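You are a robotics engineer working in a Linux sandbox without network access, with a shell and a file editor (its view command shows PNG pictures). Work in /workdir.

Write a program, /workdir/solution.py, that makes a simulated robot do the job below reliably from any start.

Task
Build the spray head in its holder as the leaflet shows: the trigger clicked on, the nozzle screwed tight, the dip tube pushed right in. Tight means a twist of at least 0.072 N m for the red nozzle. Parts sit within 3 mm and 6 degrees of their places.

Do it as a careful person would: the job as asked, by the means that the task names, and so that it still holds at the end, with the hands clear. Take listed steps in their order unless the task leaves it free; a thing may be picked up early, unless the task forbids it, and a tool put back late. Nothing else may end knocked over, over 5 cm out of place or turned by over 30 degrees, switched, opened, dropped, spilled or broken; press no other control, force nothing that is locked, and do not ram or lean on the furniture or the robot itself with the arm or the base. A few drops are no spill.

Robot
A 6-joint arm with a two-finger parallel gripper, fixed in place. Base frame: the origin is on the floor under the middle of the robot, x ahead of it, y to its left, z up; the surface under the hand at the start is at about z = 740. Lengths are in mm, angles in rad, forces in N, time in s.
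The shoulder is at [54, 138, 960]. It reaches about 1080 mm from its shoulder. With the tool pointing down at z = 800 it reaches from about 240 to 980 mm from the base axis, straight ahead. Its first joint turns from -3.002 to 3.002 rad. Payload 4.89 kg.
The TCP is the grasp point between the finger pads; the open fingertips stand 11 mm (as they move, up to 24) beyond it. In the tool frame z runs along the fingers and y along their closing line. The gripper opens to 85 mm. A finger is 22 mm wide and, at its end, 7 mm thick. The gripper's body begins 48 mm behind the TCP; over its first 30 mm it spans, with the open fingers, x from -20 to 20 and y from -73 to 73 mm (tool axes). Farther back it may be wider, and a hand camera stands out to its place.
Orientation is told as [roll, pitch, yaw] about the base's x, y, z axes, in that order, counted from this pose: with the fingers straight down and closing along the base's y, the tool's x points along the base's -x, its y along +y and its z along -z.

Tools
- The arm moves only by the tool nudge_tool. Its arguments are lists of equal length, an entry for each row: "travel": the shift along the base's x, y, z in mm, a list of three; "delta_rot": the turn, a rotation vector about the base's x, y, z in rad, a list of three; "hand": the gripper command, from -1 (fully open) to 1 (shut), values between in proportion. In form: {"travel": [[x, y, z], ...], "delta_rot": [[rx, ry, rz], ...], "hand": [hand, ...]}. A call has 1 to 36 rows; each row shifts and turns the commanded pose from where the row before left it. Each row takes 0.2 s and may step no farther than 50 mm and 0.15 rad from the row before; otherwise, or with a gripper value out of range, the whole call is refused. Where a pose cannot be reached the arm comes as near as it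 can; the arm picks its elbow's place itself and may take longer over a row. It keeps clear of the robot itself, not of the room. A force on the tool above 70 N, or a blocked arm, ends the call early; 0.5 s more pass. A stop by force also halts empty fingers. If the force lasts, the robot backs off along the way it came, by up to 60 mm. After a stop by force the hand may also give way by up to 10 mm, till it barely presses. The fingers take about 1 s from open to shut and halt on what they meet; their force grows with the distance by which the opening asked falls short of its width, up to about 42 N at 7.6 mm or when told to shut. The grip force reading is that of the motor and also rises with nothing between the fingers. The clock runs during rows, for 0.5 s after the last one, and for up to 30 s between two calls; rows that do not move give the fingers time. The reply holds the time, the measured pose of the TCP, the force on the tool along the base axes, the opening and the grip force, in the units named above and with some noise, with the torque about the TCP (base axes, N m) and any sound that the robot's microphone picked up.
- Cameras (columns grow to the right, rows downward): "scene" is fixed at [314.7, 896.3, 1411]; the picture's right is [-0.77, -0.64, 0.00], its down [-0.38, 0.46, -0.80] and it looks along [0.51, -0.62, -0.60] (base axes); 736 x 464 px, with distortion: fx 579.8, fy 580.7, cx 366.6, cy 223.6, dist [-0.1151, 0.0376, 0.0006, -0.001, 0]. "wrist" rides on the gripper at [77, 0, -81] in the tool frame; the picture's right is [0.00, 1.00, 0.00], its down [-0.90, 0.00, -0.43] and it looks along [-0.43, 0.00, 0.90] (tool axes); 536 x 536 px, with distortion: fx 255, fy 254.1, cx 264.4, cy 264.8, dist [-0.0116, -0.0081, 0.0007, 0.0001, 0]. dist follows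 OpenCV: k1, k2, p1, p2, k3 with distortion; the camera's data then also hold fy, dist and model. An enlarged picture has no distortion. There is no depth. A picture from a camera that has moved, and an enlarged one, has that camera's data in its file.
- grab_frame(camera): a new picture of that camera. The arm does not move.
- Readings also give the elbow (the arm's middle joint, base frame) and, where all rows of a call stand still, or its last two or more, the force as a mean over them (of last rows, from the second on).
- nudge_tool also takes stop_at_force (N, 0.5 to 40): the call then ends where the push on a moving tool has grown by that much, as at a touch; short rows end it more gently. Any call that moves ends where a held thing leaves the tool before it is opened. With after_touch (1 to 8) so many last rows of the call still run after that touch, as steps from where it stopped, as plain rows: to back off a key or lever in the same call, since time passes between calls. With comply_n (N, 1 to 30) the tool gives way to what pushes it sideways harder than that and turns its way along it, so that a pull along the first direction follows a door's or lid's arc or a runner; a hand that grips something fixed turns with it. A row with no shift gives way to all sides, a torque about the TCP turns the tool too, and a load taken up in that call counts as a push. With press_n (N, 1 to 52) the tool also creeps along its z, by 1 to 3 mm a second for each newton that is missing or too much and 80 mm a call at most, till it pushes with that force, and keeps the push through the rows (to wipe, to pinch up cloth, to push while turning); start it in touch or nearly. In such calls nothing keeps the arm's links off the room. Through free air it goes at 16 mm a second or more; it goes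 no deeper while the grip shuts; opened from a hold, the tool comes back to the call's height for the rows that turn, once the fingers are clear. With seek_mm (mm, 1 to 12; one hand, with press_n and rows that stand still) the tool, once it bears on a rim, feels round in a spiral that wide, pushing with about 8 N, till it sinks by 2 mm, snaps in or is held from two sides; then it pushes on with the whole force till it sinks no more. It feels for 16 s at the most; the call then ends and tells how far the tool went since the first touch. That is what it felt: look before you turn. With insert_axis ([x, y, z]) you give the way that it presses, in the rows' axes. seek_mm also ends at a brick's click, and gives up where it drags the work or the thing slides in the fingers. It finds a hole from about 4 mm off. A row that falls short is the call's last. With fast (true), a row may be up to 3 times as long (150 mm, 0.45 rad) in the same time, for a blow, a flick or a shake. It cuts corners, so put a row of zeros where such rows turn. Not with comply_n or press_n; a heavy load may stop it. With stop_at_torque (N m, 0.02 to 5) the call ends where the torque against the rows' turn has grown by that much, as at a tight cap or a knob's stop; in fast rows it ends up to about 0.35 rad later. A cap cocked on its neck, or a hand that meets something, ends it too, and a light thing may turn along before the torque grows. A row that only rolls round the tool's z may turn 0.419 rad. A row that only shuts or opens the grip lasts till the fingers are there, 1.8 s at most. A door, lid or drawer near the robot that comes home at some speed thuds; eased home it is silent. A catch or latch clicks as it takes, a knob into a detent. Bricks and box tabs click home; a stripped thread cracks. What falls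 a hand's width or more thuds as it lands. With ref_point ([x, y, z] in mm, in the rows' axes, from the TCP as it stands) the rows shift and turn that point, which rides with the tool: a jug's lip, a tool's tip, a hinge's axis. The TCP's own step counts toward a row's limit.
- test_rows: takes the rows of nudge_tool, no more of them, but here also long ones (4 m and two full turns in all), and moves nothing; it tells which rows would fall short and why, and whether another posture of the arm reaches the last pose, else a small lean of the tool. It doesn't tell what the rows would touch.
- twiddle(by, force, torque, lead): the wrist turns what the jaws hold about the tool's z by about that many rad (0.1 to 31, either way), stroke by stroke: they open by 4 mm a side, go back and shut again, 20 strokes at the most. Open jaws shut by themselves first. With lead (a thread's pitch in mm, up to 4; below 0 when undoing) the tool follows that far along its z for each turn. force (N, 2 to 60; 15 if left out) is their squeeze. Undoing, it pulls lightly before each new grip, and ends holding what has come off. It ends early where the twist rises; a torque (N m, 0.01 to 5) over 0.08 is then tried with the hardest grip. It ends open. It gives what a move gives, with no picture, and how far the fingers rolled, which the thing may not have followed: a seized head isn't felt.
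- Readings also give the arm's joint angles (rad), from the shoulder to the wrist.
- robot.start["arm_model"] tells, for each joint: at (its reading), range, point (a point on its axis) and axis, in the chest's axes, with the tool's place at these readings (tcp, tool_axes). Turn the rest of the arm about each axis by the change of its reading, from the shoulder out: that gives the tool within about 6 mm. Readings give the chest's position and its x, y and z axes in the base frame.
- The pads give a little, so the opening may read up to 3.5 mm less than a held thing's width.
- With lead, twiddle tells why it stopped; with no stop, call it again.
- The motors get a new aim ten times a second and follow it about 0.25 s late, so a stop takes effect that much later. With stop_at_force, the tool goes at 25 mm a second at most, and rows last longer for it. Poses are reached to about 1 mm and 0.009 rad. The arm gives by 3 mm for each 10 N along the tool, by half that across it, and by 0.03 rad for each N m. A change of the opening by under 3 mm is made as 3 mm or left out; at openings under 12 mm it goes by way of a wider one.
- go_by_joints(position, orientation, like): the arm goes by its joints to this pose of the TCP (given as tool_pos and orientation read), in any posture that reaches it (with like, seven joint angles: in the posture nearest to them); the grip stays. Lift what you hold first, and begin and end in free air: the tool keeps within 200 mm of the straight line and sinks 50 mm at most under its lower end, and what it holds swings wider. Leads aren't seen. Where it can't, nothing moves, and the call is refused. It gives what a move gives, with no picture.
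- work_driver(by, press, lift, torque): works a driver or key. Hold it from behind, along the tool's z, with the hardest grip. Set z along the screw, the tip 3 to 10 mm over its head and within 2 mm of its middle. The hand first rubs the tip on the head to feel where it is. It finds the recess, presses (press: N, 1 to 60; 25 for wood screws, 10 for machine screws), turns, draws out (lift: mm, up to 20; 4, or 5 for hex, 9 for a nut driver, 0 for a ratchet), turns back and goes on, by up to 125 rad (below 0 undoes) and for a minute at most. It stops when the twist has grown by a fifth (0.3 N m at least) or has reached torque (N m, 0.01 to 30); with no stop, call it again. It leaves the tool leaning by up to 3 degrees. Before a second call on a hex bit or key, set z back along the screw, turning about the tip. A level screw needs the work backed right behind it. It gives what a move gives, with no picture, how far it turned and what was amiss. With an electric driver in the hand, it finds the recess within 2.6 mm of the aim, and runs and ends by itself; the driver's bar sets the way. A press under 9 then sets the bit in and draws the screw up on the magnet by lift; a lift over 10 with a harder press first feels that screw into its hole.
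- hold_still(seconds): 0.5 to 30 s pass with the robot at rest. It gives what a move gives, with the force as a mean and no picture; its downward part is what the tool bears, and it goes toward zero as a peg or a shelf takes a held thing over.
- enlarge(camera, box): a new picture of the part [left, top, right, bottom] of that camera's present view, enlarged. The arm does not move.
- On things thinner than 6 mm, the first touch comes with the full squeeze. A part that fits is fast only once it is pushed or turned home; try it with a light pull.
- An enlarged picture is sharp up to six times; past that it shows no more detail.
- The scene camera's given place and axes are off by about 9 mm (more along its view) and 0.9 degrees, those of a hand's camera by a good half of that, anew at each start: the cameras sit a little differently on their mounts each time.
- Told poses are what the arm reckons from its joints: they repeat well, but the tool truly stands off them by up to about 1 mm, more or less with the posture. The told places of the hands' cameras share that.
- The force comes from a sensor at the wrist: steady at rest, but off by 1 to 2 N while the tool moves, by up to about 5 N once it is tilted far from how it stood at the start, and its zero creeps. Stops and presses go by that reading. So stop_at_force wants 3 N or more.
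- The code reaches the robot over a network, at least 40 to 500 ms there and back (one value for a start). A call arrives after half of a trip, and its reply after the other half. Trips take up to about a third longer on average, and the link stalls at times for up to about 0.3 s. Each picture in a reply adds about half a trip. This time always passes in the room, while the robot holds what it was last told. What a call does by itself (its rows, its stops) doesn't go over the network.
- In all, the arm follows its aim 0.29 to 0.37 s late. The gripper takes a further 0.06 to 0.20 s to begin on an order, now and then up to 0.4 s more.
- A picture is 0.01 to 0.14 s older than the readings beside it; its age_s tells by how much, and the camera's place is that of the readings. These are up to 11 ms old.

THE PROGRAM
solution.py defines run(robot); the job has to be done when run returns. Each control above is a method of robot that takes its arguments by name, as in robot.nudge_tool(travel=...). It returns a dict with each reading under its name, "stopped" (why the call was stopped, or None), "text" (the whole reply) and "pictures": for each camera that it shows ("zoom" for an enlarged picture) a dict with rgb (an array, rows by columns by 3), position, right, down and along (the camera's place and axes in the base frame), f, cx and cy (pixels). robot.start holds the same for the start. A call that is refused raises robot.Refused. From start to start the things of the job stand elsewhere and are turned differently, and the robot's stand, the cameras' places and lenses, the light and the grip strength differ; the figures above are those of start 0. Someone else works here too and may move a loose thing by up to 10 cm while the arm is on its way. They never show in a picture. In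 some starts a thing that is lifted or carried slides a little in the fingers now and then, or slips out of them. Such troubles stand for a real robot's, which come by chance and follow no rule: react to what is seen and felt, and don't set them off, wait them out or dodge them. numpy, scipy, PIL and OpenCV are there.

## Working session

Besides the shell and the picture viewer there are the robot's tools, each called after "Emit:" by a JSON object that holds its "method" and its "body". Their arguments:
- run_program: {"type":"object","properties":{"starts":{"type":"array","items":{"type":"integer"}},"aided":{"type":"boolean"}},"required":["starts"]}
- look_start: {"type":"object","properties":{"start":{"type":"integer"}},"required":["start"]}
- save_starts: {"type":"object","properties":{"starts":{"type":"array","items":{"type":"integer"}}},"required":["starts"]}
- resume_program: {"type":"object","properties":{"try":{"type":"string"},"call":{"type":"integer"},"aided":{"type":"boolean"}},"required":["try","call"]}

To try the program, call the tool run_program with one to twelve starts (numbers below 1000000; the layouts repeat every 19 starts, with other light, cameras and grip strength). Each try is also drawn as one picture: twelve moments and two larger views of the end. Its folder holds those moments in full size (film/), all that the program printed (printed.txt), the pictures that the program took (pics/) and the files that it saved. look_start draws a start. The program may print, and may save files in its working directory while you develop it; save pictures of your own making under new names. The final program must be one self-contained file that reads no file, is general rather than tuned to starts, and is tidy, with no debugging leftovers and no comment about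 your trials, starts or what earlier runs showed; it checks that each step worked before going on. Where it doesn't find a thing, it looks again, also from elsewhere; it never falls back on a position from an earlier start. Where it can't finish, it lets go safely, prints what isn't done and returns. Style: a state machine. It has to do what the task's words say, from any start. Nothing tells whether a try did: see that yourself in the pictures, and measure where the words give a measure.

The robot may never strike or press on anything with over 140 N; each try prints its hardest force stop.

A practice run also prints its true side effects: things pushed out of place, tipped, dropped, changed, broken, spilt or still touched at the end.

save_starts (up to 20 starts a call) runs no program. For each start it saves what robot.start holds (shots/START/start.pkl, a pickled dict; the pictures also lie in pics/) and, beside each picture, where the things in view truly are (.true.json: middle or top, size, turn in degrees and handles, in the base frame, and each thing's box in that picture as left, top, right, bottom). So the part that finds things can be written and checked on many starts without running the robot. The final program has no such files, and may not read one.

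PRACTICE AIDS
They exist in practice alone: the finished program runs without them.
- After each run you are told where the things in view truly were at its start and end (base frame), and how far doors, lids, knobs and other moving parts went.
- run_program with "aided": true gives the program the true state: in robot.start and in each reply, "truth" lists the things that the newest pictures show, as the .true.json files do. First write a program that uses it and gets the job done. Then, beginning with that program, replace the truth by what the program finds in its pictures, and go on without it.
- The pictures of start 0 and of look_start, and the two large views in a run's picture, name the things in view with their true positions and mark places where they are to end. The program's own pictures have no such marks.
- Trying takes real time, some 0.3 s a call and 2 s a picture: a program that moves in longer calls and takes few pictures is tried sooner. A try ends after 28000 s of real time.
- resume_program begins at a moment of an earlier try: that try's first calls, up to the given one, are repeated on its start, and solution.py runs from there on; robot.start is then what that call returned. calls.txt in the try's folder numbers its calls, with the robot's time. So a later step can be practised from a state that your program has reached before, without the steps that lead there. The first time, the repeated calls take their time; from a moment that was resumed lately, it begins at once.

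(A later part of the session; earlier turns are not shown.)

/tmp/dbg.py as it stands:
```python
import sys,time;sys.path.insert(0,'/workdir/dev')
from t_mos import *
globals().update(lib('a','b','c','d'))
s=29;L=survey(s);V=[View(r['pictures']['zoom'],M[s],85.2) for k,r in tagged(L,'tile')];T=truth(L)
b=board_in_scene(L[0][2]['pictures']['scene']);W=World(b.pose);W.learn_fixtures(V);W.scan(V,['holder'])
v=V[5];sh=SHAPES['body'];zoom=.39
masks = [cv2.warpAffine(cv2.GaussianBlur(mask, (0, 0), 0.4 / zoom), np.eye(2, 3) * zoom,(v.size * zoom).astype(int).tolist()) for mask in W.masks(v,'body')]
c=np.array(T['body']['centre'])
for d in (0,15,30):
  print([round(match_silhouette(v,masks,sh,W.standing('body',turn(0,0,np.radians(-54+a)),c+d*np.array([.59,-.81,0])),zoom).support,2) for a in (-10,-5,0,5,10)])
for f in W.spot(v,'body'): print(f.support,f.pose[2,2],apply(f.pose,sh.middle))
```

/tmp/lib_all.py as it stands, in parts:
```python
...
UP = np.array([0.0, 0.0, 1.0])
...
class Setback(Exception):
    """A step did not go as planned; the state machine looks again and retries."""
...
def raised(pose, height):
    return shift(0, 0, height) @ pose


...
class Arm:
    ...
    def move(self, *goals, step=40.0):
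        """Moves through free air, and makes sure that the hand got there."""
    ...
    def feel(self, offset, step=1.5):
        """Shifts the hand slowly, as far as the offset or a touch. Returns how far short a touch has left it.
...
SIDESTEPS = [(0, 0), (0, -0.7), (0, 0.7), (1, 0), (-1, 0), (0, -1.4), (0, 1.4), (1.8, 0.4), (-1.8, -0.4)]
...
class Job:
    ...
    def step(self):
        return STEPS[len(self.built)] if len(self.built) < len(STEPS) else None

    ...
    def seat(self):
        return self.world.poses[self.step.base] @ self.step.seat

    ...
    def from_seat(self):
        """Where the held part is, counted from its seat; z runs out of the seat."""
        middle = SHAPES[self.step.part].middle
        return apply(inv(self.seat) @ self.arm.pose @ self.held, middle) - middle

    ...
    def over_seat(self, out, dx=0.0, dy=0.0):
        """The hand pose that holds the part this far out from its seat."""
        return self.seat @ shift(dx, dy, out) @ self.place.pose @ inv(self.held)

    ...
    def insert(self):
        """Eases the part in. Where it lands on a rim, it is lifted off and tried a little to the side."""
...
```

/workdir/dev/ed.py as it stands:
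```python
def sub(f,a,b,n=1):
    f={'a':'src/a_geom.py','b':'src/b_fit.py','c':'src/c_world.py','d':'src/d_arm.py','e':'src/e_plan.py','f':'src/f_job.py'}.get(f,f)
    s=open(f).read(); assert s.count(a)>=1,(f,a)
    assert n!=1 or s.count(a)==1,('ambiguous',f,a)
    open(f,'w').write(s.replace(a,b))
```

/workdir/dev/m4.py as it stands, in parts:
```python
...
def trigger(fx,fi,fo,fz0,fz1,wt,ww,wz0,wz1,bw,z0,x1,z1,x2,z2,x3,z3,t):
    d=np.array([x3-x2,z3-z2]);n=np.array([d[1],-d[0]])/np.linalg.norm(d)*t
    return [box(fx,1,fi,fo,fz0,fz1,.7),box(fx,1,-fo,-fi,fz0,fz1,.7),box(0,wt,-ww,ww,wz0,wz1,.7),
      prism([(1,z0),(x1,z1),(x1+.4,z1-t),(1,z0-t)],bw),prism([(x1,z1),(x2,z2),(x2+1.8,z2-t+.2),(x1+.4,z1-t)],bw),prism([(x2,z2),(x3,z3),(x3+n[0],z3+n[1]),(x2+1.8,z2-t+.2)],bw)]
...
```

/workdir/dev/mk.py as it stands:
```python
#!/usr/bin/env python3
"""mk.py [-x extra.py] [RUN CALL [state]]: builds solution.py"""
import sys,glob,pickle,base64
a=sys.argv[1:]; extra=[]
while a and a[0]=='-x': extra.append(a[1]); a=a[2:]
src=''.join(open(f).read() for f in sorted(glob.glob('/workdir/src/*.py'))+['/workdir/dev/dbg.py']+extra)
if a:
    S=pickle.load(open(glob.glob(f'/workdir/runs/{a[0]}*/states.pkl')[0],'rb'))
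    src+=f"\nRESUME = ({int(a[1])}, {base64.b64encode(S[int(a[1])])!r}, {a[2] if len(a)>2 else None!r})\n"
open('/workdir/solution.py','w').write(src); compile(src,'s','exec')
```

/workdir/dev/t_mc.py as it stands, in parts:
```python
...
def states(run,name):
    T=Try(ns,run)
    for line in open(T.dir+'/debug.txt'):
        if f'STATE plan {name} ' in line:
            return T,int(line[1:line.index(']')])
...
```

```bash
cd /workdir; cat src/a_geom.py
```

```text
"""Builds the spray head in its holder, step by step as the leaflet shows.

Parts are found by colour and then located by fitting their outlines to enlarged
pictures of the wrist camera. A state machine (Job) picks, fits and checks one
part after the other. Lengths are in mm, poses are 4 x 4 matrices in the base frame.
"""
from collections import namedtuple
from copy import copy
from itertools import product

import cv2
import numpy as np
from numpy.linalg import inv, norm
from scipy.spatial import ConvexHull, cKDTree
from scipy.spatial.transform import Rotation

UP = np.array([0.0, 0.0, 1.0])
TABLE_Z = 740.0
BOARD_Z = TABLE_Z + 8.7


class Setback(Exception):
    """A step did not go as planned; the state machine looks again and retries."""


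# ---------------------------------------------------------------- geometry

def shift(*offset):
    T = np.eye(4)
    T[:3, 3] = offset
    return T


def turn(*rotvec):
    T = np.eye(4)
    T[:3, :3] = cv2.Rodrigues(np.array(rotvec, float))[0]
    return T


def apply(T, points):
    return np.asarray(points, float) @ T[:3, :3].T + T[:3, 3]


def rotvec(T):
    return Rotation.from_matrix(T[:3, :3]).as_rotvec()


def unit(v):
    return v / norm(v, axis=-1, keepdims=True)


def wrap(angle):
    return (angle + np.pi) % (2 * np.pi) - np.pi


def heading(v):
    return np.arctan2(v[1], v[0])


def angle_between(a, b):
    return np.arccos(np.clip(unit(a) @ unit(b), -1, 1))


def placed(point, yaw=0.0, pitch=0.0):
    return shift(*point) @ turn(0, 0, yaw) @ turn(0, pitch, 0)


def raised(pose, height):
    return shift(0, 0, height) @ pose


def backed(hand, distance):
    return hand @ shift(0, 0, -distance)


def hand_at(point, yaw=0.0, lean=0.0):
    """Hand pose. The camera looks along yaw; with lean > 0 the fingers point that way too."""
    return placed(point, yaw, np.pi - lean)


# ---------------------------------------------------------------- shapes

def block(x, y, z, bevel=0.0):
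    """Corner points of a box, with rounded edges if bevel is given."""
    rounding = unit(np.array([(1, 0, 0), (0, 1, 0), (0, 0, 1), (1, 1, 0), (1, 0, 1), (0, 1, 1.0)])) - 1
    return np.unique([np.array([cx, cy, cz]) + bevel * r * (sx, sy, sz)
                      for sx, cx in zip((-1, 1), sorted(x))
                      for sy, cy in zip((-1, 1), sorted(y))
                      for sz, cz in zip((-1, 1), sorted(z)) for r in rounding], axis=0)


def lathe(profile, frame=np.eye(4), sides=40):
    """Points of a round solid about the frame's z, from (radius, height) pairs."""
    a = np.arange(sides) * 2 * np.pi / sides
    return apply(frame, np.concatenate([np.c_[r * np.cos(a), r * np.sin(a), 0 * a + z] for r, z in profile]))


def prism(outline, y):
    return np.array([(x, side, z) for x, z in outline for side in y], float)


class Shape:
    """A union of convex solids, with rings (the rims of bores) drawn on it.

    The ends (balls: middle, radius) of a long thing count more in a fit, for only they tell where it lies lengthwise.
    """

    def __init__(self, solids, rings=(), ends=()):
        edges, self.planes, skin = [], [], []
        for points in solids:
            hull = ConvexHull(points)
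            normals = hull.equations[:, :3]
            for face, (corners, neighbours) in enumerate(zip(hull.simplices, hull.neighbors)):
                for k, other in enumerate(neighbours):
                    if other > face and normals[face] @ normals[other] < 0.99999:
                        edges.append((points[corners[k - 1]], points[corners[k - 2]], normals[face], normals[other]))
            self.planes.append(np.unique(hull.equations.round(4), axis=0))
            skin += [self._cover(points[corners]) for corners in hull.simplices]
        for radius, frame in rings:
            ring = lathe([(radius, 0)], frame)
            edges += [(a, b, frame[:3, 2], frame[:3, 2]) for a, b in zip(ring, np.roll(ring, 1, 0))]
        self.a, self.b, self.left, self.right = np.array(edges).transpose(1, 0, 2)
        fold = (self.left * self.right).sum(1)
        self.sharp = (fold < np.cos(np.radians(38))) | (fold > 0.999999)
        self.solids, self.rings, self.ends = solids, rings, list(ends)
        self.corners = np.concatenate(solids)
        self.middle = (self.corners.min(0) + self.corners.max(0)) / 2
        self.radius = norm(self.corners - self.middle, axis=1).max()
        skin = np.concatenate(skin)
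        cell = np.clip(self.radius / 40, 1.5, 3)
        self.skin = skin[np.unique(np.round(skin / cell), axis=0, return_index=True)[1]]
        self.landmarks, gaps = np.zeros((70, 3)), np.full(len(self.skin), np.inf)
        for landmark in self.landmarks:  # each as far as can be from those before
            landmark[:] = self.skin[gaps.argmax()]
            gaps = np.minimum(gaps, norm(self.skin - landmark, axis=1))

    @staticmethod
    def _cover(triangle):
        n = int(min(60, norm(triangle - np.roll(triangle, 1, 0), axis=1).max() / 2 + 1))
        i, j = np.triu_indices(n + 1)
        return np.c_[i, j - i, n - j] @ triangle / n

    def hides(self, points, eye, margin=-0.12):
        """Which of the points this shape hides from the eye (all in the shape's frame)."""
        hidden = np.zeros(len(points), bool)
        for planes in self.planes:
            rate = (eye - points) @ planes[:, :3].T
            meet = (margin - points @ planes[:, :3].T - planes[:, 3]) / np.where(rate == 0, 1e-12, rate)
            hidden |= np.where(rate < 0, meet, 0).max(1, initial=0) < np.where(rate >= 0, meet, 1).min(1, initial=1)
        for radius, frame in self.rings:  # what lies in a bore shows through its mouth
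            inner, outer = apply(inv(frame), points), apply(inv(frame), eye)
            mouth = inner + (outer - inner) * inner[:, 2:] / (inner[:, 2:] - outer[2])
            hidden &= (inner[:, 2] * outer[2] > 0) | (norm([inner[:, :2], mouth[:, :2]], axis=2).max(0) > radius - 0.3)
        return hidden

    def edges(self, eye, step):
        """Points, step apart, on the edges seen from the eye, and the edges' directions."""
        left = ((eye - self.a) * self.left).sum(1) > 0
        right = ((eye - self.a) * self.right).sum(1) > 0
        shown = (left != right) | (left & right & self.sharp)
        a, along = self.a[shown], (self.b - self.a)[shown]
        length = norm(np.cross(along, unit(eye - a)), axis=1)
        ends = np.cumsum(length)
        marks = np.arange(step / 2, length.sum(), step)
        k = np.searchsorted(ends, marks)
        points = a[k] + along[k] * (1 - (ends[k] - marks) / length[k])[:, None]
        seen = ~self.hides(points, eye)
        return points[seen], unit(along[k])[seen]


def mirrored(points):
    return [points, points * (1, -1, 1)]


def tip_reach(width):
    """How far the fingertips stand beyond the TCP at this opening."""
    return np.sqrt(57.15 ** 2 - (width / 2 - 6.1) ** 2) - 33.3


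def pads(width):
    tip, arc = tip_reach(width), np.linspace(0, np.pi / 2, 7)
    outline = [(side * (6.1 + 4.9 * np.cos(a)), tip - 4.9 + 4.9 * np.sin(a)) for side in (-1, 1) for a in arc]
    outline += [(-11, tip - 37.4), (11, tip - 37.4)]
    half = width / 2
    return Shape(mirrored(prism(outline, (half, half + 1.56))) + mirrored(prism(outline, (half + 1.56, half + 6.55))))


def hand_boxes(shut, opened):
    """The room that the hand takes between two openings, as rows of x, |y| and z ranges in its own frame."""
    inner, outer, tip, back = shut / 2, opened / 2, max(tip_reach(shut), tip_reach(opened)), tip_reach(opened)
    return np.array([
        (-11, 11, inner, outer + 6.6, back - 37, tip),          # pads
        (-8, 8, inner, outer + 11.5, back - 37, tip - 6.5),     # their backs
        (-8, 8, inner, outer + 14, back - 37, tip - 11),
        (-14.5, 14.5, inner, outer + 39, back - 58, tip - 37),  # finger joints
        (-20, 20, inner, 60, -48, tip - 52),                    # links
        (-20, 20, 0, 74, -100, -48),                            # palm
        (-42, 42, 0, 44, -200, -98),                            # flange
        (-56, -30, 0, 18, -123, -83),                           # plug
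        (35, 100, 0, 22, -130, -84)])                           # camera


def box_gap(points, boxes):
    """How near points in the hand's frame come to its boxes, up to 15 mm."""
    points = np.c_[points[:, 0], abs(points[:, 1]), points[:, 2]]
    low, high = boxes[:, ::2], boxes[:, 1::2]
    points = points[((points > low.min(0) - 15) & (points < high.max(0) + 15)).all(1)][:, None]
    return norm(np.maximum(low - points, points - high).clip(0), axis=2).min(initial=15)


def fingers(width):
    """The fingers as far as the wrist camera sees them; a little thicker, so that no fit clings to their edges."""
    boxes = hand_boxes(width - 1.2, width)[:4]
    return Shape([solid for box in boxes for solid in mirrored(block(*box.reshape(3, 2)))])


# Places in the pump body's frame: z runs up the barrel, x toward the collar.
BARREL_TOP = shift(0, 0, 72)
CYLINDER_TOP = shift(24, 0, 44)
COLLAR = shift(42, 0, 16.5) @ turn(0, np.pi / 2, 0)

SHAPES = {
    "board": Shape(
        [block((-134, 134), (-309, 309), (-0.1, 0)), block((10, 40), (-270, -157), (0, 7.5)),
         block((-90, -60), (157, 163), (0, 20.6))]
        + [block(x, (y - 4, y + 4), (0, top)) for y in (-130, -230)
           for x, top in (((-100, -60), 11.8), ((-88.5, -71.5), 16.5))]),
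    "leaflet": Shape([prism([(0, 0), (135, 265), (192, 0)], (-210, 210))]),
    "holder": Shape(
        [block((-105, 105), (-40, 40), (0, 8), 1.3), block((-98.8, -7), (-26.2, 26.2), (5, 24), 1.3),
         block((-98.8, -91.5), (-18.2, 18.2), (22, 34), 1), block((70, 80), (-12, 12), (6, 37.5))]
        + mirrored(block((-91.5, -43), (12.5, 18.2), (22, 34), 1))
        + mirrored(block((-32.7, -12.4), (17.1, 22.1), (22, 34), 1))
        + mirrored(block((-12.4, -7), (8, 22.1), (22, 34), 1))
        + mirrored(prism([(12, 36), (12, 45.8), (8, 45.8), (3.5, 40.5), (3.5, 36)], (70, 80))[:, [1, 0, 2]])),
    "body": Shape(
        [lathe([(7.5, 43), (7.5, 72)]), lathe([(10.8, -27), (10.8, 0)], CYLINDER_TOP),
         np.r_[block((-14, 8.2), (-12, 12), (2, 35), 1.5), block((-10.2, 8.2), (-12, 12), (35, 44.3), 1.5)],
         block((-14, 42), (-12, 12), (0, 18), 2), lathe([(16.45, 0), (16.45, 22)], COLLAR)],
        [(5.25, BARREL_TOP), (8.9, CYLINDER_TOP)]),
    "spring": Shape([lathe([(5.6, 0), (5.6, 13.6)])], [(4.3, turn(np.pi, 0, 0)), (4.3, shift(0, 0, 13.6))]),
    "piston": Shape([lathe([(7.6, 0), (7.6, 18)]), lathe([(4, 17), (4, 22.6), (3, 23.6)])]),
    "trigger": Shape(
        mirrored(block((-18.5, 1), (8, 11.6), (0, 13.2), 0.7))
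        + [block((0, 3), (-11.55, 11.55), (2, 17.3), 0.7),
           prism([(1, 17.2), (27.7, 17.6), (28.1, 12.3), (1, 12)], (-7.5, 7.5)),
           prism([(27.7, 17.6), (45.6, 22.4), (47.3, 17.4), (28.1, 12.3)], (-7.5, 7.5)),
           prism([(45.6, 22.4), (60.1, 30), (60.5, 26.4), (47.3, 17.4)], (-7.5, 7.5))]),
    "pin": Shape([lathe([(3.2, 0), (4, 0.9), (4, 19.1), (3.2, 20)])]),
    "nozzle": Shape([lathe([(10.5, 0), (10.5, 19.2), (9, 22)])], [(8.2, turn(np.pi, 0, 0))]),
    "tube": Shape([lathe([(3, 0), (3, 130)]), lathe([(4, 127), (6.45, 131), (6.45, 150), (5.2, 152)])],
                  ends=[((0, 0, 1), 7), ((0, 0, 139), 16)]),
}
```

```bash
cd /workdir; for r in 042_start221 040_start125 035_start118; do echo == $r; awk '/STATE carry tube/{f=1} f' runs/$r/debug.txt | cut -c1-220 | head -70; done
```

```text
== 042_start221
[373] STATE carry tube t=712 cpu=115
[375] in hand tube 0.68 [ 0.32 -0.04 -0.  ] [0. 0. 0.]
[375] in hand tube 0.74 [ 0.91 -0.03 -0.1 ] [ 0.   -0.01 -0.  ]
[379] in hand tube 0.69 [ 0.01 -0.    0.  ] [ 0. -0. -0.]
[379] in hand tube 0.72 [-0.2   0.06  0.87] [ 0.01 -0.01 -0.  ]
[380] confirm holder False 0.88 [ 0.35 -0.02 -0.  ] 0.009
[380] line up [0.24 0.39 1.02] [-0.    0.01  0.01]
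[381] STATE lay_tube tube t=724 cpu=116
[384] lay 0 0.0 [-0.1 -0.2 -0.5]
[384] STATE insert tube t=730 cpu=116
[386]   stopped: stopped in row 11: the force on the tool changed by as much as was asked; the commanded pose now lies on the row's line, as far along as the tool got
[388] insert 0 0 0 out 13.187 [ 1.5 -0.2  0. ]
[391] in hand tube 0.7 [ 0.16 -0.1   0.  ] [-0.  0.  0.]
[391] in hand tube 0.64 [-0.02  0.07 -0.02] [-0.  0. -0.]
[393]   stopped: stopped in row 17: the force on the tool changed by as much as was asked; the commanded pose now lies on the row's line, as far along as the tool got
[395] insert 0 -0.7 0 out 17.925 [ 0.4 -0.1  0.2]
[398] in hand tube 0.67 [ 0.03 -0.02  0.  ] [-0.  0.  0.]
[398] in hand tube 0.62 [-0.69  0.14  0.59] [ 0.01 -0.   -0.  ]
[400]   stopped: stopped in row 16: the force on the tool changed by as much as was asked; the commanded pose now lies on the row's line, as far along as the tool got
[402] insert 0 0.7 0 out 18.185 [ 1.6  0.8 -0.3]
[405] in hand tube 0.65 [-0.01 -0.02  0.  ] [-0.  0.  0.]
[405] in hand tube 0.57 [-0.74  0.18  0.41] [ 0. -0. -0.]
[408] insert 1 0 0 out 5.433 [-0.3 -0.3 -0.6]
[408] STATE push_tube tube t=766 cpu=119
[409] press [-0.7 -0.5  0.1] 0.144 [-0.4  0.2 -0.2] [-0.01, -0.07, -0.01] 6.0
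[410] press [-0.7 -0.5  0.1] 0.14 [-0.3  0.  -0.6] [0.0, -0.04, 0.0] 6.0
[411] press [-1.  -0.6  0.4] 2.999 [ 2.3  1.2 -0.6] [0.03, -0.06, -0.01] 6.0
[412] press [-1.  -1.   0.1] 6.558 [4.9 3.9 0. ] [0.08, -0.11, 0.01] 6.0
[413] press [-1.2 -1.1  0. ] 6.823 [ 5.2  3.9 -0.2] [0.06, -0.06, 0.01] 6.0
[414] press [-1.7 -0.9  1.3] 8.23 [7.  3.5 0.2] [0.1, -0.18, -0.01] 6.0
[415] STATE release tube t=773 cpu=119
[417] STATE inspect tube t=776 cpu=119
[424] base 0.64 [0.2  0.53 0.  ] -0.007
[424] AFTER tube 0.886 0.785 [-0.14 -0.02] [5.26] 0.005 True  
[430] base 0.769 [4.18 2.21 0.  ] 0.001
[430] AFTER tube 0.914 0.822 [ 0.16 -0.1 ] [0.91] 0.005 True  
[430] STATE find  t=794 cpu=123
[430] STATE finish  t=794 cpu=123
[434] FINAL body 0.775 0.641 
[434] FINAL trigger 0.855 0.66 
[434] FINAL nozzle 0.833 0.756 
[434] FINAL  
== 040_start125
[419] STATE carry tube t=792 cpu=41
[421] in hand tube 0.8 [-0.07 -0.07 -0.  ] [0.01 0.   0.  ]
[421] in hand tube 0.75 [ 0.69 -0.1   0.18] [ 0.01 -0.03 -0.  ]
[425] in hand tube 0.77 [ 0.   -0.02 -0.  ] [-0.  0. -0.]
[425] in hand tube 0.73 [ 0.74 -0.05  0.15] [ 0.01 -0.03 -0.  ]
[426] confirm holder False 0.88 [ 0.44  0.72 -0.  ] -0.007
[426] line up [0.08 0.82 0.  ] [-0.   -0.   -0.01]
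[427] STATE lay_tube tube t=802 cpu=43
[430] lay 0 0.0 [0.4 0.2 0.1]
[430] STATE insert tube t=808 cpu=43
[432]   stopped: stopped in row 8: the force on the tool changed by as much as was asked; the commanded pose now lies on the row's line, as far along as the tool got
[434] insert 0 0 0 out 14.41 [-0.3 -1.  -0.2]
[437] in hand tube 0.75 [-0.89 -0.01  0.  ] [-0.01  0.    0.  ]
[437] in hand tube 0.68 [ 0.64  0.04 -0.31] [-0.01 -0.07 -0.  ]
[439]   stopped: stopped in row 20: the force on the tool changed by as much as was asked; the commanded pose now lies on the row's line, as far along as the tool got
[441] insert 0 -0.7 0 out 13.195 [-0.9 -2.8  0.2]
[444] in hand tube 0.77 [ 0.   -0.01  0.  ] [ 0. -0. -0.]
[444] in hand tube 0.7 [1.6  0.01 0.2 ] [-0.01 -0.06 -0.  ]
[446]   stopped: stopped in row 20: the force on the tool changed by as much as was asked; the commanded pose now lies on the row's line, as far along as the tool got
[448] insert 0 0.7 0 out 13.478 [-0.8 -0.8  0.5]
[451] in hand tube 0.76 [0.01 0.03 0.  ] [0. 0. 0.]
[451] in hand tube 0.71 [1.55 0.06 0.15] [-0.01 -0.06 -0.  ]
[453]   stopped: stopped in row 21: the force on the tool changed by as much as was asked; the commanded pose now lies on the row's line, as far along as the tool got
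[455] insert 1 0 0 out 13.104 [ 0.2 -0.2 -0.6]
[458] in hand tube 0.77 [ 0.   -0.02  0.  ] [ 0. -0. -0.]
[458] in hand tube 0.73 [1.57 0.   0.16] [-0.01 -0.06 -0.  ]
[460]   stopped: stopped in row 20: the force on the tool changed by as much as was asked; the commanded pose now lies on the row's line, as far along as the tool got
[462] insert -1 0 0 out 13.326 [-0.5 -0.5 -0.2]
[465] in hand tube 0.75 [ 0.   -0.01  0.  ] [ 0. -0. -0.]
[465] in hand tube 0.7 [ 1.63 -0.11  1.79] [ 0.   -0.04 -0.  ]
[467]   stopped: stopped in row 21: the force on the tool changed by as much as was asked; the commanded pose now lies on the row's line, as far along as the tool got
[469] insert 0 -1.4 0 out 12.715 [-0.8 -3.   0.1]
[472] in hand tube 0.76 [-0. -0.  0.] [ 0. -0. -0.]
[472] in hand tube 0.68 [ 1.55 -0.04  0.78] [-0.01 -0.05 -0.  ]
[474]   stopped: stopped in row 21: the force on the tool changed by as much as was asked; the commanded pose now lies on the row's line, as far along as the tool got
[476] insert 0 1.4 0 out 12.939 [-1.6 -2.6  1.7]
[479] in hand tube 0.76 [0.04 0.04 0.  ] [0. 0. 0.]
[479] in hand tube 0.68 [1.6  0.04 0.53] [-0.   -0.06 -0.  ]
[482] insert 1.8 0.4 0 out 2.938 [-0.9 -0.9  2.1]
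[482] STATE push_tube tube t=887 cpu=48
[483] press [ 0.2  0.6 -0.3] 0.219 [-0.3 -1.3  1.8] [-0.14, 0.12, -0.02] 5.6
[484] press [ 0.6  1.6 -0.1] 0.178 [-0.5 -1.2  2.2] [-0.14, 0.06, -0.02] 5.6
[485] press [ 0.6  2.2 -0.2] 0.11 [-0.6 -1.1  1.9] [-0.17, 0.01, 0.0] 5.6
[486] press [0.9 3.  0.1] 0.192 [-0.9 -1.1  2.4] [-0.14, -0.04, 0.0] 5.6
[487] press [ 1.2  3.8 -0.2] 0.302 [-0.6 -1.3  2.3] [-0.14, 0.0, 0.01] 5.6
[488] press [ 1.2  4.1 -0.3] 2.404 [-1.6 -3.2  2.3] [-0.13, -0.04, 0.04] 5.6
[489] press [ 1.3  4.2 -0.4] 5.357 [-2.2 -6.1  2.4] [-0.16, 0.0, 0.02] 5.6
[490] press [ 1.3  4.3 -0.4] 4.862 [-1.8 -5.7  2.4] [-0.21, 0.05, 0.01] 5.6
[491] press [ 1.4  4.6 -0.6] 8.159 [-3.3 -8.7  2.8] [-0.23, 0.03, 0.01] 5.6
[492] STATE release tube t=897 cpu=48
[494] STATE inspect tube t=900 cpu=48
[501] base 0.899 [ 0.21 -0.02  0.  ] 0.006
[501] AFTER tube 0.863 0.756 [0.47 0.1 ] [0.35] 0.003 True TRUE [625.0, 217.0, 789.0] yaw -106.0 tilt 0 TRUE [652.0, 315.0, 809.0] yaw -106.0 tilt 0
[501] STATE find  t=911 cpu=50
[501] STATE finish  t=911 cpu=50
[505] FINAL body 0.837 0.683 TRUE [652.0, 315.0, 809.0] yaw -106.0 tilt 0
[505] FINAL trigger 0.816 0.638 TRUE [650.0, 308.0, 834.0] yaw -106.0 tilt 0
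[505] FINAL nozzle 0.907 0.738 TRUE [659.0, 339.0, 844.0] yaw 171.0 tilt 0
[505] FINAL TRUE [638.0, 264.0, 772.0] yaw -106.0 tilt 0 TRUE [625.0, 217.0, 789.0] yaw -106.0 tilt 0
== 035_start118
[373] STATE carry tube t=748 cpu=150
[375] in hand tube 0.75 [-1.06  0.02 -0.  ] [ 0.01  0.   -0.  ]
[375] in hand tube 0.61 [-0.48 -0.01  0.48] [ 0.02 -0.02 -0.  ]
[379] HOOK dropped tube 0.35 [626.9 482.1 866.3] 0.0 TRUE [605.0, 484.0, 754.0] yaw 174.0 tilt 3
[379] setback: the part has left the fingers
[379] STATE recover tube t=756 cpu=151
[380] STATE find tube t=759 cpu=151
[388]   examine ['0.52(0.88/0.0/1)', '-0.30(0.77/-0.1/-7)', '-0.16(0.77/-0.1/-5)', '-0.15(0.78/-0.1/-5)']
[388] study tube [] 0.88 [679.73 476.81 751.69] x->100.0 z[-0.995  0.098  0.027] middle [604.13 484.28 753.78] TRUE [605.0, 484.0, 754.0] yaw 174.0 tilt 3
[388] STATE plan tube t=769 cpu=161
[388] plan True 1 6.611 15 [631.55 481.57 773.8 ] x->174.4 z[-0.027  0.003 -1.   ] 6.013 [-20.77  -0.    49.  ] x->115.8 z[1. 0. 0.]
[388] STATE pick tube t=769 cpu=161
[391] confirm tube False 0.92 [-0.64  0.37  0.  ] 0.001
[391] line up [-0.64  0.32  0.  ] [-0. -0.  0.]
[395] gripped 5.9 of 6 short 0.0 standoff 15 [ 0.6 -0.3  0.3] [0.04, 0.11, 0.01]
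[396] STATE carry tube t=791 cpu=161
[398] in hand tube 0.8 [-0.72  0.04 -0.  ] [ 0. -0. -0.]
[398] in hand tube 0.6 [0.03 0.03 0.76] [ 0.   -0.02 -0.  ]
[402] in hand tube 0.74 [ 0.1   0.06 -0.  ] [-0.  0. -0.]
[402] in hand tube 0.67 [ 0.75 -0.04 -1.01] [ 0.   -0.04  0.  ]
[403] confirm holder False 0.94 [-0.03 -0.06 -0.  ] -0.002
[403] line up [ 0.05 -0.16  0.  ] [ 0.  0. -0.]
[404] STATE lay_tube tube t=803 cpu=164
[407] lay 0 0.0 [ 0.2 -0.9 -0.1]
[407] STATE insert tube t=810 cpu=164
[409]   stopped: stopped in row 9: the force on the tool changed by as much as was asked; the commanded pose now lies on the row's line, as far along as the tool got
[411] insert 0 0 0 out 13.471 [ 0.8  0.5 -0.5]
[414] in hand tube 0.75 [-0.   -0.01 -0.  ] [ 0. -0. -0.]
[414] in hand tube 0.72 [ 0.64 -0.11 -1.01] [ 0.   -0.04  0.  ]
[416]   stopped: stopped in row 22: the force on the tool changed by as much as was asked; the commanded pose now lies on the row's line, as far along as the tool got
[418] insert 0 -0.7 0 out 13.394 [0.5 1.3 0.4]
[421] in hand tube 0.74 [-0. -0. -0.] [ 0. -0. -0.]
[421] in hand tube 0.7 [ 0.63 -0.09 -1.02] [ 0.   -0.04  0.  ]
[423]   stopped: stopped in row 22: the force on the tool changed by as much as was asked; the commanded pose now lies on the row's line, as far along as the tool got
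[425] insert 0 0.7 0 out 13.36 [0.5 0.3 0.4]
[428] in hand tube 0.74 [-0.  0. -0.] [ 0.01 -0.    0.  ]
[428] in hand tube 0.65 [ 0.65 -0.09 -1.  ] [ 0.01 -0.04  0.  ]
[430]   stopped: stopped in row 21: the force on the tool changed by as much as was asked; the commanded pose now lies on the row's line, as far along as the tool got
[432] insert 1 0 0 out 13.169 [0.5 1.2 0.5]
[435] in hand tube 0.73 [-0. -0. -0.] [ 0. -0. -0.]
[435] in hand tube 0.71 [ 0.64 -0.1  -1.01] [-0.   -0.04  0.  ]
[437]   stopped: stopped in row 22: the force on the tool changed by as much as was asked; the commanded pose now lies on the row's line, as far along as the tool got
[439] insert -1 0 0 out 13.273 [0.2 2.6 0.2]
[442] in hand tube 0.74 [ 0.    0.01 -0.  ] [ 0. -0.  0.]
[442] in hand tube 0.71 [ 0.64 -0.1  -1.02] [ 0.   -0.04  0.  ]
[444]   stopped: stopped in row 21: the force on the tool changed by as much as was asked; the commanded pose now lies on the row's line, as far along as the tool got
[446] insert 0 -1.4 0 out 12.805 [0.4 3.5 0.1]
[449] in hand tube 0.74 [-0. -0. -0.] [ 0. -0. -0.]
[449] in hand tube 0.7 [ 0.63 -0.09 -1.02] [ 0.   -0.04  0.  ]
[451]   stopped: stopped in row 22: the force on the tool changed by as much as was asked; the commanded pose now lies on the row's line, as far along as the tool got
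[453] insert 0 1.4 0 out 13.124 [0.8 2.  0.9]
[456] in hand tube 0.74 [-0.  0. -0.] [-0.01 -0.    0.  ]
[456] in hand tube 0.71 [ 0.63 -0.09 -1.03] [-0.   -0.04  0.  ]
[458]   stopped: stopped in row 21: the force on the tool changed by as much as was asked; the commanded pose now lies on the row's line, as far along as the tool got
[460] insert 1.8 0.4 0 out 2.587 [1.8 0.6 0.6]
[460] STATE push_tube tube t=892 cpu=170
[461] press [ 0.3 -1.1 -1.1] -1.119 [ 1.  -0.5  0.4] [0.08, 0.14, 0.01] 5.9
[462] press [ 0.1 -2.2 -0.2] -0.717 [ 1.1 -0.1  0. ] [-0.01, 0.14, -0.01] 5.6
[463] press [ 0.1 -2.1 -0.2] -0.11 [ 1.4  0.5 -0.1] [-0.08, 0.18, -0.01] 5.6
[464] press [-0.1 -3.4 -0.4] -0.305 [ 1.6  0.3 -0.3] [-0.01, 0.07, -0.04] 5.9
[465] press [ 0.4 -3.8 -0.3] 1.582 [ 1.1  2.2 -0.5] [0.05, 0.12, 0.03] 5.6
[466] press [ 0.3 -3.9  0.2] 3.884 [ 1.2  4.5 -0.7] [0.01, 0.08, 0.03] 5.6
[467] press [ 0.3 -4.1  0.5] 6.071 [0.7 6.7 0.1] [0.07, 0.07, 0.01] 5.6
[468] press [ 0.5 -4.2  0.2] 6.569 [0.6 7.2 0.2] [0.09, 0.07, 0.01] 5.6
[469] press [ 0.4 -5.   0.8] 9.685 [ 1.3 10.3 -0.2] [0.11, 0.12, 0.01] 5.6
[470] STATE release tube t=903 cpu=170
[472] STATE inspect tube t=906 cpu=170
[479] base 0.887 [-0.19 -0.49 -0.  ] 0.001
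[479] AFTER tube 0.945 0.811 [0.47 0.76] [0.4] 0.004 True TRUE [621.0, 390.0, 789.0] yaw 89.0 tilt 0 TRUE [619.0, 289.0, 809.0] yaw 89.0 tilt 0
[479] STATE find  t=916 cpu=173
```

```bash
cd /workdir; cat > /tmp/e1.py <<'EOF'
import sys; sys.path.insert(0,'dev')
from ed import sub
sub('f','''SIDESTEPS = [(0, 0), (0, -0.7), (0, 0.7), (1, 0), (-1, 0), (0, -1.4), (0, 1.4), (1.8, 0.4), (-1.8, -0.4)]
BODY_SIDESTEPS = [(0.4, 0), (1.2, 0), (-0.4, 0), (2, 0), (-1.2, 0), (0.8, 1), (0.8, -1), (-0.4, 1), (-0.4, -1)]
''','''SIDESTEPS = {  # along the seat's x and y, in the order in which they are tried
    "body": [(0.4, 0), (1.2, 0), (-0.4, 0), (2, 0), (-1.2, 0), (0.8, 1), (0.8, -1), (-0.4, 1), (-0.4, -1)],
    "tube": [(0, 0), (1.8, 0), (-1.8, 0), (1, 1), (1, -1), (-1, 1), (-1, -1), (2.8, 0), (-2.8, 0)],
    "other": [(0, 0), (0, -0.7), (0, 0.7), (1, 0), (-1, 0), (0, -1.4), (0, 1.4), (1.8, 0.4), (-1.8, -0.4)],
}
''')
sub('f','''    @property
    def fastening(self):''','''    @property
    def way_out(self):
        """The corners of the part's way off its seat: how far out, and how much higher.

        The tube must leave its socket, rise out of the guide, and then get past the trigger.
        """
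        return [(19, 0), (19, 12), (30, 12)] if self.step.part == "tube" else [(self.step.clear + 3, 0)]

    @property
    def fastening(self):''')
sub('f','''        step, arm = self.step, self.arm
        if step.base in self.world.poses and norm(self.from_seat[:2]) < 6 and -10 < self.from_seat[2] < step.clear + 2:
            if arm.feel(self.seat[:3, 2] * max(step.clear + 3 - self.from_seat[2], 1), 2) > 2:
                raise Setback(f"the {step.part} is stuck")
''','''        if self.step.base in self.world.poses and -10 < self.from_seat[2] < self.step.clear + 2:
            for out, up in self.way_out:
                height = self.seat[2, :2] @ self.from_seat[:2]
                leg = self.seat[:3, 2] * max(out - self.from_seat[2], 0.5) + UP * max(up - height, 0)
                if norm(self.from_seat[:2]) < 6 + up and self.arm.feel(leg, 2) > 2:
                    raise Setback(f"the {self.step.part} is stuck")
''')
sub('f','''        arm, holder, out = self.arm, self.world.poses["holder"], 19  # the tip is under the trigger by then
        if arm.feel(-UP * 28, 3) > 1.5:
''','''        arm, holder, (out, up) = self.arm, self.world.poses["holder"], self.way_out[1]
        if arm.feel(-UP * ((arm.aim - self.over_seat(out))[2, 3] - up), 3) > 1.5:
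''')
sub('f','''            arm.move(raised(self.over_seat(out), 12))
            short = arm.feel(-UP * 12)
''','''            arm.move(raised(self.over_seat(out), up))
            short = arm.feel(-UP * up)
''')
sub('f','''                return self.insert
            arm.move(raised(self.over_seat(out), 12))
''','''                return self.insert
            arm.move(raised(self.over_seat(out), up))
''')
sub('f','''        for dx, dy in BODY_SIDESTEPS if step.part == "body" else SIDESTEPS:''','''        for dx, dy in SIDESTEPS.get(step.part, SIDESTEPS["other"]):''')
sub('f','''            out = step.clear + 3
            arm.move(self.over_seat(out, dx, dy), step=4)''','''            out = self.way_out[0][0]
            arm.move(self.over_seat(out, dx, dy), step=4)''')
EOF
python3 /tmp/e1.py; cat dev/dbg.py; python3 dev/mk.py 042_start221 381; python3 - <<'EOF'
import pickle
for r in ('042_start221','040_start125','035_start118'):
    S=pickle.load(open(f'/workdir/runs/{r}/states.pkl','rb')); print(r,[k for k in S if k>370])
EOF
```

```text
# ---- development helpers
import pickle as _pickle, time as _time, os as _os
np.set_printoptions(precision=2, suppress=True, linewidth=170)
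_G = dict(n=0, truth={}, robot=None, k=0)
def dbg(*a):
    if _G['robot'] and not _G.get('file'): _G['file'] = open('debug.txt', 'w', buffering=1)
    print(f"[{_G['n']}]", *[round(float(x), 3) if isinstance(x, (float, np.floating)) else x for x in a], file=_G.get('file'))
def dtrace(e):
    if not isinstance(e, Setback):
        import traceback
        dbg('EXCEPTION', traceback.format_exc()); print('EXCEPTION', repr(e))
def pp(T):
    return f"{T[:3,3]} x->{np.degrees(heading(T[:3,0])):.1f} z{np.array2string(T[:3,2],precision=3)}"
def tr(name):
    t = _G['truth'].get(name)
    return '' if t is None else f"TRUE {t['centre']} yaw {t['yaw']} tilt {t['tilt']}"
def dov(tag, views, items):
    ims = []
    for v in views:
        im = np.ascontiguousarray(v.rgb).copy()
        for shape, pose in items:
            for u, w in v.edges(shape, pose, 300)[1]:
                im[int(round(w)), int(round(u))] = (255, 255, 0)
        ims.append(im)
    _G['k'] += 1
    cv2.imwrite(f"ov{_G['k']:03d}_{_G['n']}_{tag}.jpg", np.hstack(ims)[..., ::-1], [1, 92])
class _Rec:
    def __init__(s, robot):
        s._r = robot; s.start = robot.start; s.Refused = robot.Refused; s.log = [('start', {}, s._plain(robot.start))]
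    def _plain(s, r):
        d = {k: v for k, v in r.items() if k != 'pictures'}
        d['pictures'] = {c: {k: v for k, v in p.items() if k != 'rgb'} for c, p in r.get('pictures', {}).items()}
        for t in r.get('truth') or []: _G['truth'][t['name'].split()[-1]] = t
        return d
    def __getattr__(s, name):
        def call(**k):
            r = getattr(s._r, name)(**k); _G['n'] += 1
            s.log.append((name, k, s._plain(r)))
            if r.get('stopped'): dbg('  stopped:', r['stopped'])
            for line in r['text'].splitlines():
                if 'sound' in line or 'hear' in line: dbg('  TEXT', line)
            return r
        return call
    def save(s):
        _pickle.dump(s.log, open('log.pkl', 'wb'))

_KLASSES = {}
def _plainify(x):
    if isinstance(x, tuple) and hasattr(x, '_fields'): return ('__nt__', type(x).__name__, [_plainify(v) for v in x])
    if type(x).__name__ in ('Arm', 'World'): return ('__ob__', type(x).__name__, {k: _plainify(v) for k, v in x.__dict__.items() if k not in ('robot', 'reading')})
    if isinstance(x, list): return [_plainify(v) for v in x]
    if isinstance(x, dict): return {k: _plainify(v) for k, v in x.items()}
    return x
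def _revive(x):
    if isinstance(x, tuple) and len(x) == 3 and isinstance(x[0], str) and x[0] == '__nt__': return globals()[x[1]](*[_revive(v) for v in x[2]])
    if isinstance(x, tuple) and len(x) == 3 and isinstance(x[0], str) and x[0] == '__ob__':
        o = object.__new__(globals()[x[1]]); o.__dict__.update({k: _revive(v) for k, v in x[2].items()}); return o
    if isinstance(x, list): return [_revive(v) for v in x]
    if isinstance(x, dict): return {k: _revive(v) for k, v in x.items()}
    return x
_STATES = {}
def dstate(job, state):
    dbg('STATE', state.__name__, job.step.part if job.step else '', f"t={job.arm.reading['time']:.0f}", f"cpu={_time.process_time():.0f}")
    reading = {k: v for k, v in job.arm.reading.items() if k not in ('pictures', 'truth')}
    _STATES[_G['n']] = _STATES.get(_G['n']) or _pickle.dumps((state.__name__, _plainify({k: v for k, v in job.__dict__.items() if k != 'resumed'}), reading))
RESUME = None
def run(robot):
    robot = _G['robot'] = _Rec(robot)
    try:
        if RESUME:
            import base64
            _G['n'] = RESUME[0]
            name, data, reading = _pickle.loads(base64.b64decode(RESUME[1]))
            job = object.__new__(Job); job.__dict__.update(_revive(data))
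            job.arm.robot = robot; job.arm.reading = reading; job.arm.__dict__.setdefault("clicks", 0); job.__dict__.setdefault("board_known", True)
            job.resumed = getattr(job, RESUME[2] or name)
        else:
            job = Job(robot)
        job.run()
    finally:
        robot.save(); _pickle.dump(_STATES, open('states.pkl', 'wb'))
042_start221 [373, 381, 384, 408, 415, 417, 430]
040_start125 [377, 385, 391, 394, 395, 397, 404, 411, 419, 427, 430, 482, 492, 494, 501]
035_start118 [373, 379, 380, 388, 396, 404, 407, 460, 470, 472, 479]
```

Emit:
{"method": "resume_program", "body": {"try": "042_start221", "call": 381, "aided": true}}

```text
start 221: the program ran to its end; ended at 771 s after 35 calls; force stops 0; side effects: none; picture: runs/044_start221/film.png
truly, at the start (base frame, mm): spray head holder middle [711.0, 327.0, 772.0], turned 27.0 degrees; pump body middle [747.0, 625.0, 785.0], turned 166.0 degrees; steel spring middle [614.0, 45.0, 756.0], turned -40.0 degrees; blue piston middle [586.0, 185.0, 761.0], turned 16.0 degrees; orange swirl pin middle [831.0, 162.0, 759.0], turned 61.0 degrees; white dip tube middle [610.0, 130.0, 753.0], turned 8.0 degrees; green trigger middle [645.0, 513.0, 765.0], turned -90.0 degrees; red nozzle middle [880.0, 18.0, 750.0], turned 91.0 degrees
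truly, at the end (base frame, mm): spray head holder middle [711.0, 327.0, 772.0], turned 27.0 degrees; pump body middle [665.0, 303.0, 809.0], turned 27.0 degrees; blue piston middle [664.0, 303.0, 819.0], turned 34.0 degrees; white dip tube middle [754.0, 350.0, 789.0], turned 27.0 degrees; green trigger middle [671.0, 307.0, 834.0], turned 28.0 degrees; red nozzle middle [643.0, 292.0, 844.0], turned 15.0 degrees; blue work board middle [720.0, 320.0, 755.0], turned -90.0 degrees; leaflet middle [1026.0, 322.0, 873.0], turned -88.0 degrees
done: the spray head is built
```

```bash
cd /workdir; cut -c1-160 runs/044_start221/debug.txt; python3 dev/mk.py 040_start125 427
```

```text
[381] STATE lay_tube tube t=724 cpu=2
[384] lay 0 0.0 [ 0.1 -0.4 -0.4]
[384] STATE insert tube t=730 cpu=2
[386]   stopped: stopped in row 11: the force on the tool changed by as much as was asked; the commanded pose now lies on the row's line, as far along as the to
[388] insert 0 0 0 out 13.145 [ 2.2  0.2 -0.7]
[391] in hand tube 0.86 [ 0.17 -0.1   0.  ] [-0.  0.  0.]
[391] in hand tube 0.72 [-0.71  0.11  0.51] [ 0.01 -0.   -0.  ]
[393] insert 1.8 0 0 out 2.459 [-0.5  1.4 -0.2]
[393] STATE push_tube tube t=743 cpu=3
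[394] press [-0.6 -0.1 -0.4] 0.596 [0.7 0.4 1.2] [0.12, -0.08, -0.01] 6.0
[395] press [-1.7 -0.6 -0.2] -0.489 [ 0.  -0.6 -0.1] [0.07, -0.01, -0.02] 6.0
[396] press [-2.3 -0.8  0. ] 0.503 [0.7 0.2 1.5] [0.07, -0.1, -0.01] 6.0
[397] press [-3.5 -1.3 -0.2] -0.344 [-0.1 -0.1  0.2] [0.02, -0.04, -0.02] 6.0
[398] press [-3.4 -1.2 -0.2] -0.526 [-0.2 -0.3 -0.3] [0.04, -0.03, -0.02] 6.0
[399] press [-3.7 -1.7 -0.1] 2.743 [ 2.6  1.4 -0.5] [0.09, -0.02, -0.03] 6.0
[400] press [-3.9 -1.7 -0.3] 5.594 [ 5.4  2.2 -0.5] [0.14, -0.04, -0.03] 6.0
[401] press [-3.9 -1.8 -0.4] 5.682 [ 5.5  2.2 -0.5] [0.12, -0.03, -0.03] 6.0
[402] press [-4.  -2.3  1.2] 7.908 [6.7 4.7 0.5] [0.14, -0.18, -0.02] 6.0
[403] STATE release tube t=754 cpu=3
[405] STATE inspect tube t=757 cpu=3
[412] base 0.835 [-0.59  0.08  0.  ] -0.006
[412] AFTER tube 0.93 0.815 [-0.09 -0.22] [0.15] 0.001 True TRUE [754.0, 350.0, 789.0] yaw 27.0 tilt 0 TRUE [665.0, 303.0, 809.0] yaw 27.0 tilt 0
[412] STATE find  t=764 cpu=5
[412] STATE finish  t=764 cpu=5
[416] FINAL body 0.802 0.642 TRUE [665.0, 303.0, 809.0] yaw 27.0 tilt 0
[416] FINAL trigger 0.843 0.658 TRUE [671.0, 307.0, 834.0] yaw 28.0 tilt 0
[416] FINAL nozzle 0.78 0.746 TRUE [643.0, 292.0, 844.0] yaw 15.0 tilt 0
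[416] FINAL TRUE [711.0, 327.0, 772.0] yaw 27.0 tilt 0 TRUE [754.0, 350.0, 789.0] yaw 27.0 tilt 0
```

Emit:
{"method": "resume_program", "body": {"try": "040_start125", "call": 427, "aided": true}}

```text
start 125: the program ran to its end; ended at 944 s after 87 calls; force stops 0; side effects: none; picture: runs/045_start125/film.png
truly, at the start (base frame, mm): spray head holder middle [637.0, 264.0, 772.0], turned -106.0 degrees; pump body middle [717.0, 513.0, 785.0], turned 84.0 degrees; steel spring middle [595.0, 17.0, 756.0], turned -142.0 degrees; blue piston middle [589.0, 119.0, 761.0], turned -30.0 degrees; orange swirl pin middle [665.0, 54.0, 759.0], turned -133.0 degrees; white dip tube middle [496.0, 163.0, 754.0], turned -109.0 degrees; green trigger middle [576.0, 440.0, 757.0], turned -53.0 degrees; red nozzle middle [763.0, -8.0, 750.0], turned -89.0 degrees
truly, at the end (base frame, mm): spray head holder middle [637.0, 264.0, 772.0], turned -106.0 degrees; pump body middle [652.0, 314.0, 809.0], turned -106.0 degrees; white dip tube middle [625.0, 217.0, 789.0], turned -106.0 degrees; green trigger middle [650.0, 307.0, 834.0], turned -106.0 degrees; red nozzle middle [658.0, 339.0, 844.0], turned -142.0 degrees; blue work board middle [612.0, 272.0, 755.0], turned -91.0 degrees; leaflet middle [933.0, 263.0, 873.0], turned -82.0 degrees
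setback: a move fell short (None)
setback: the tube is not where it was
done: the spray head is built
```

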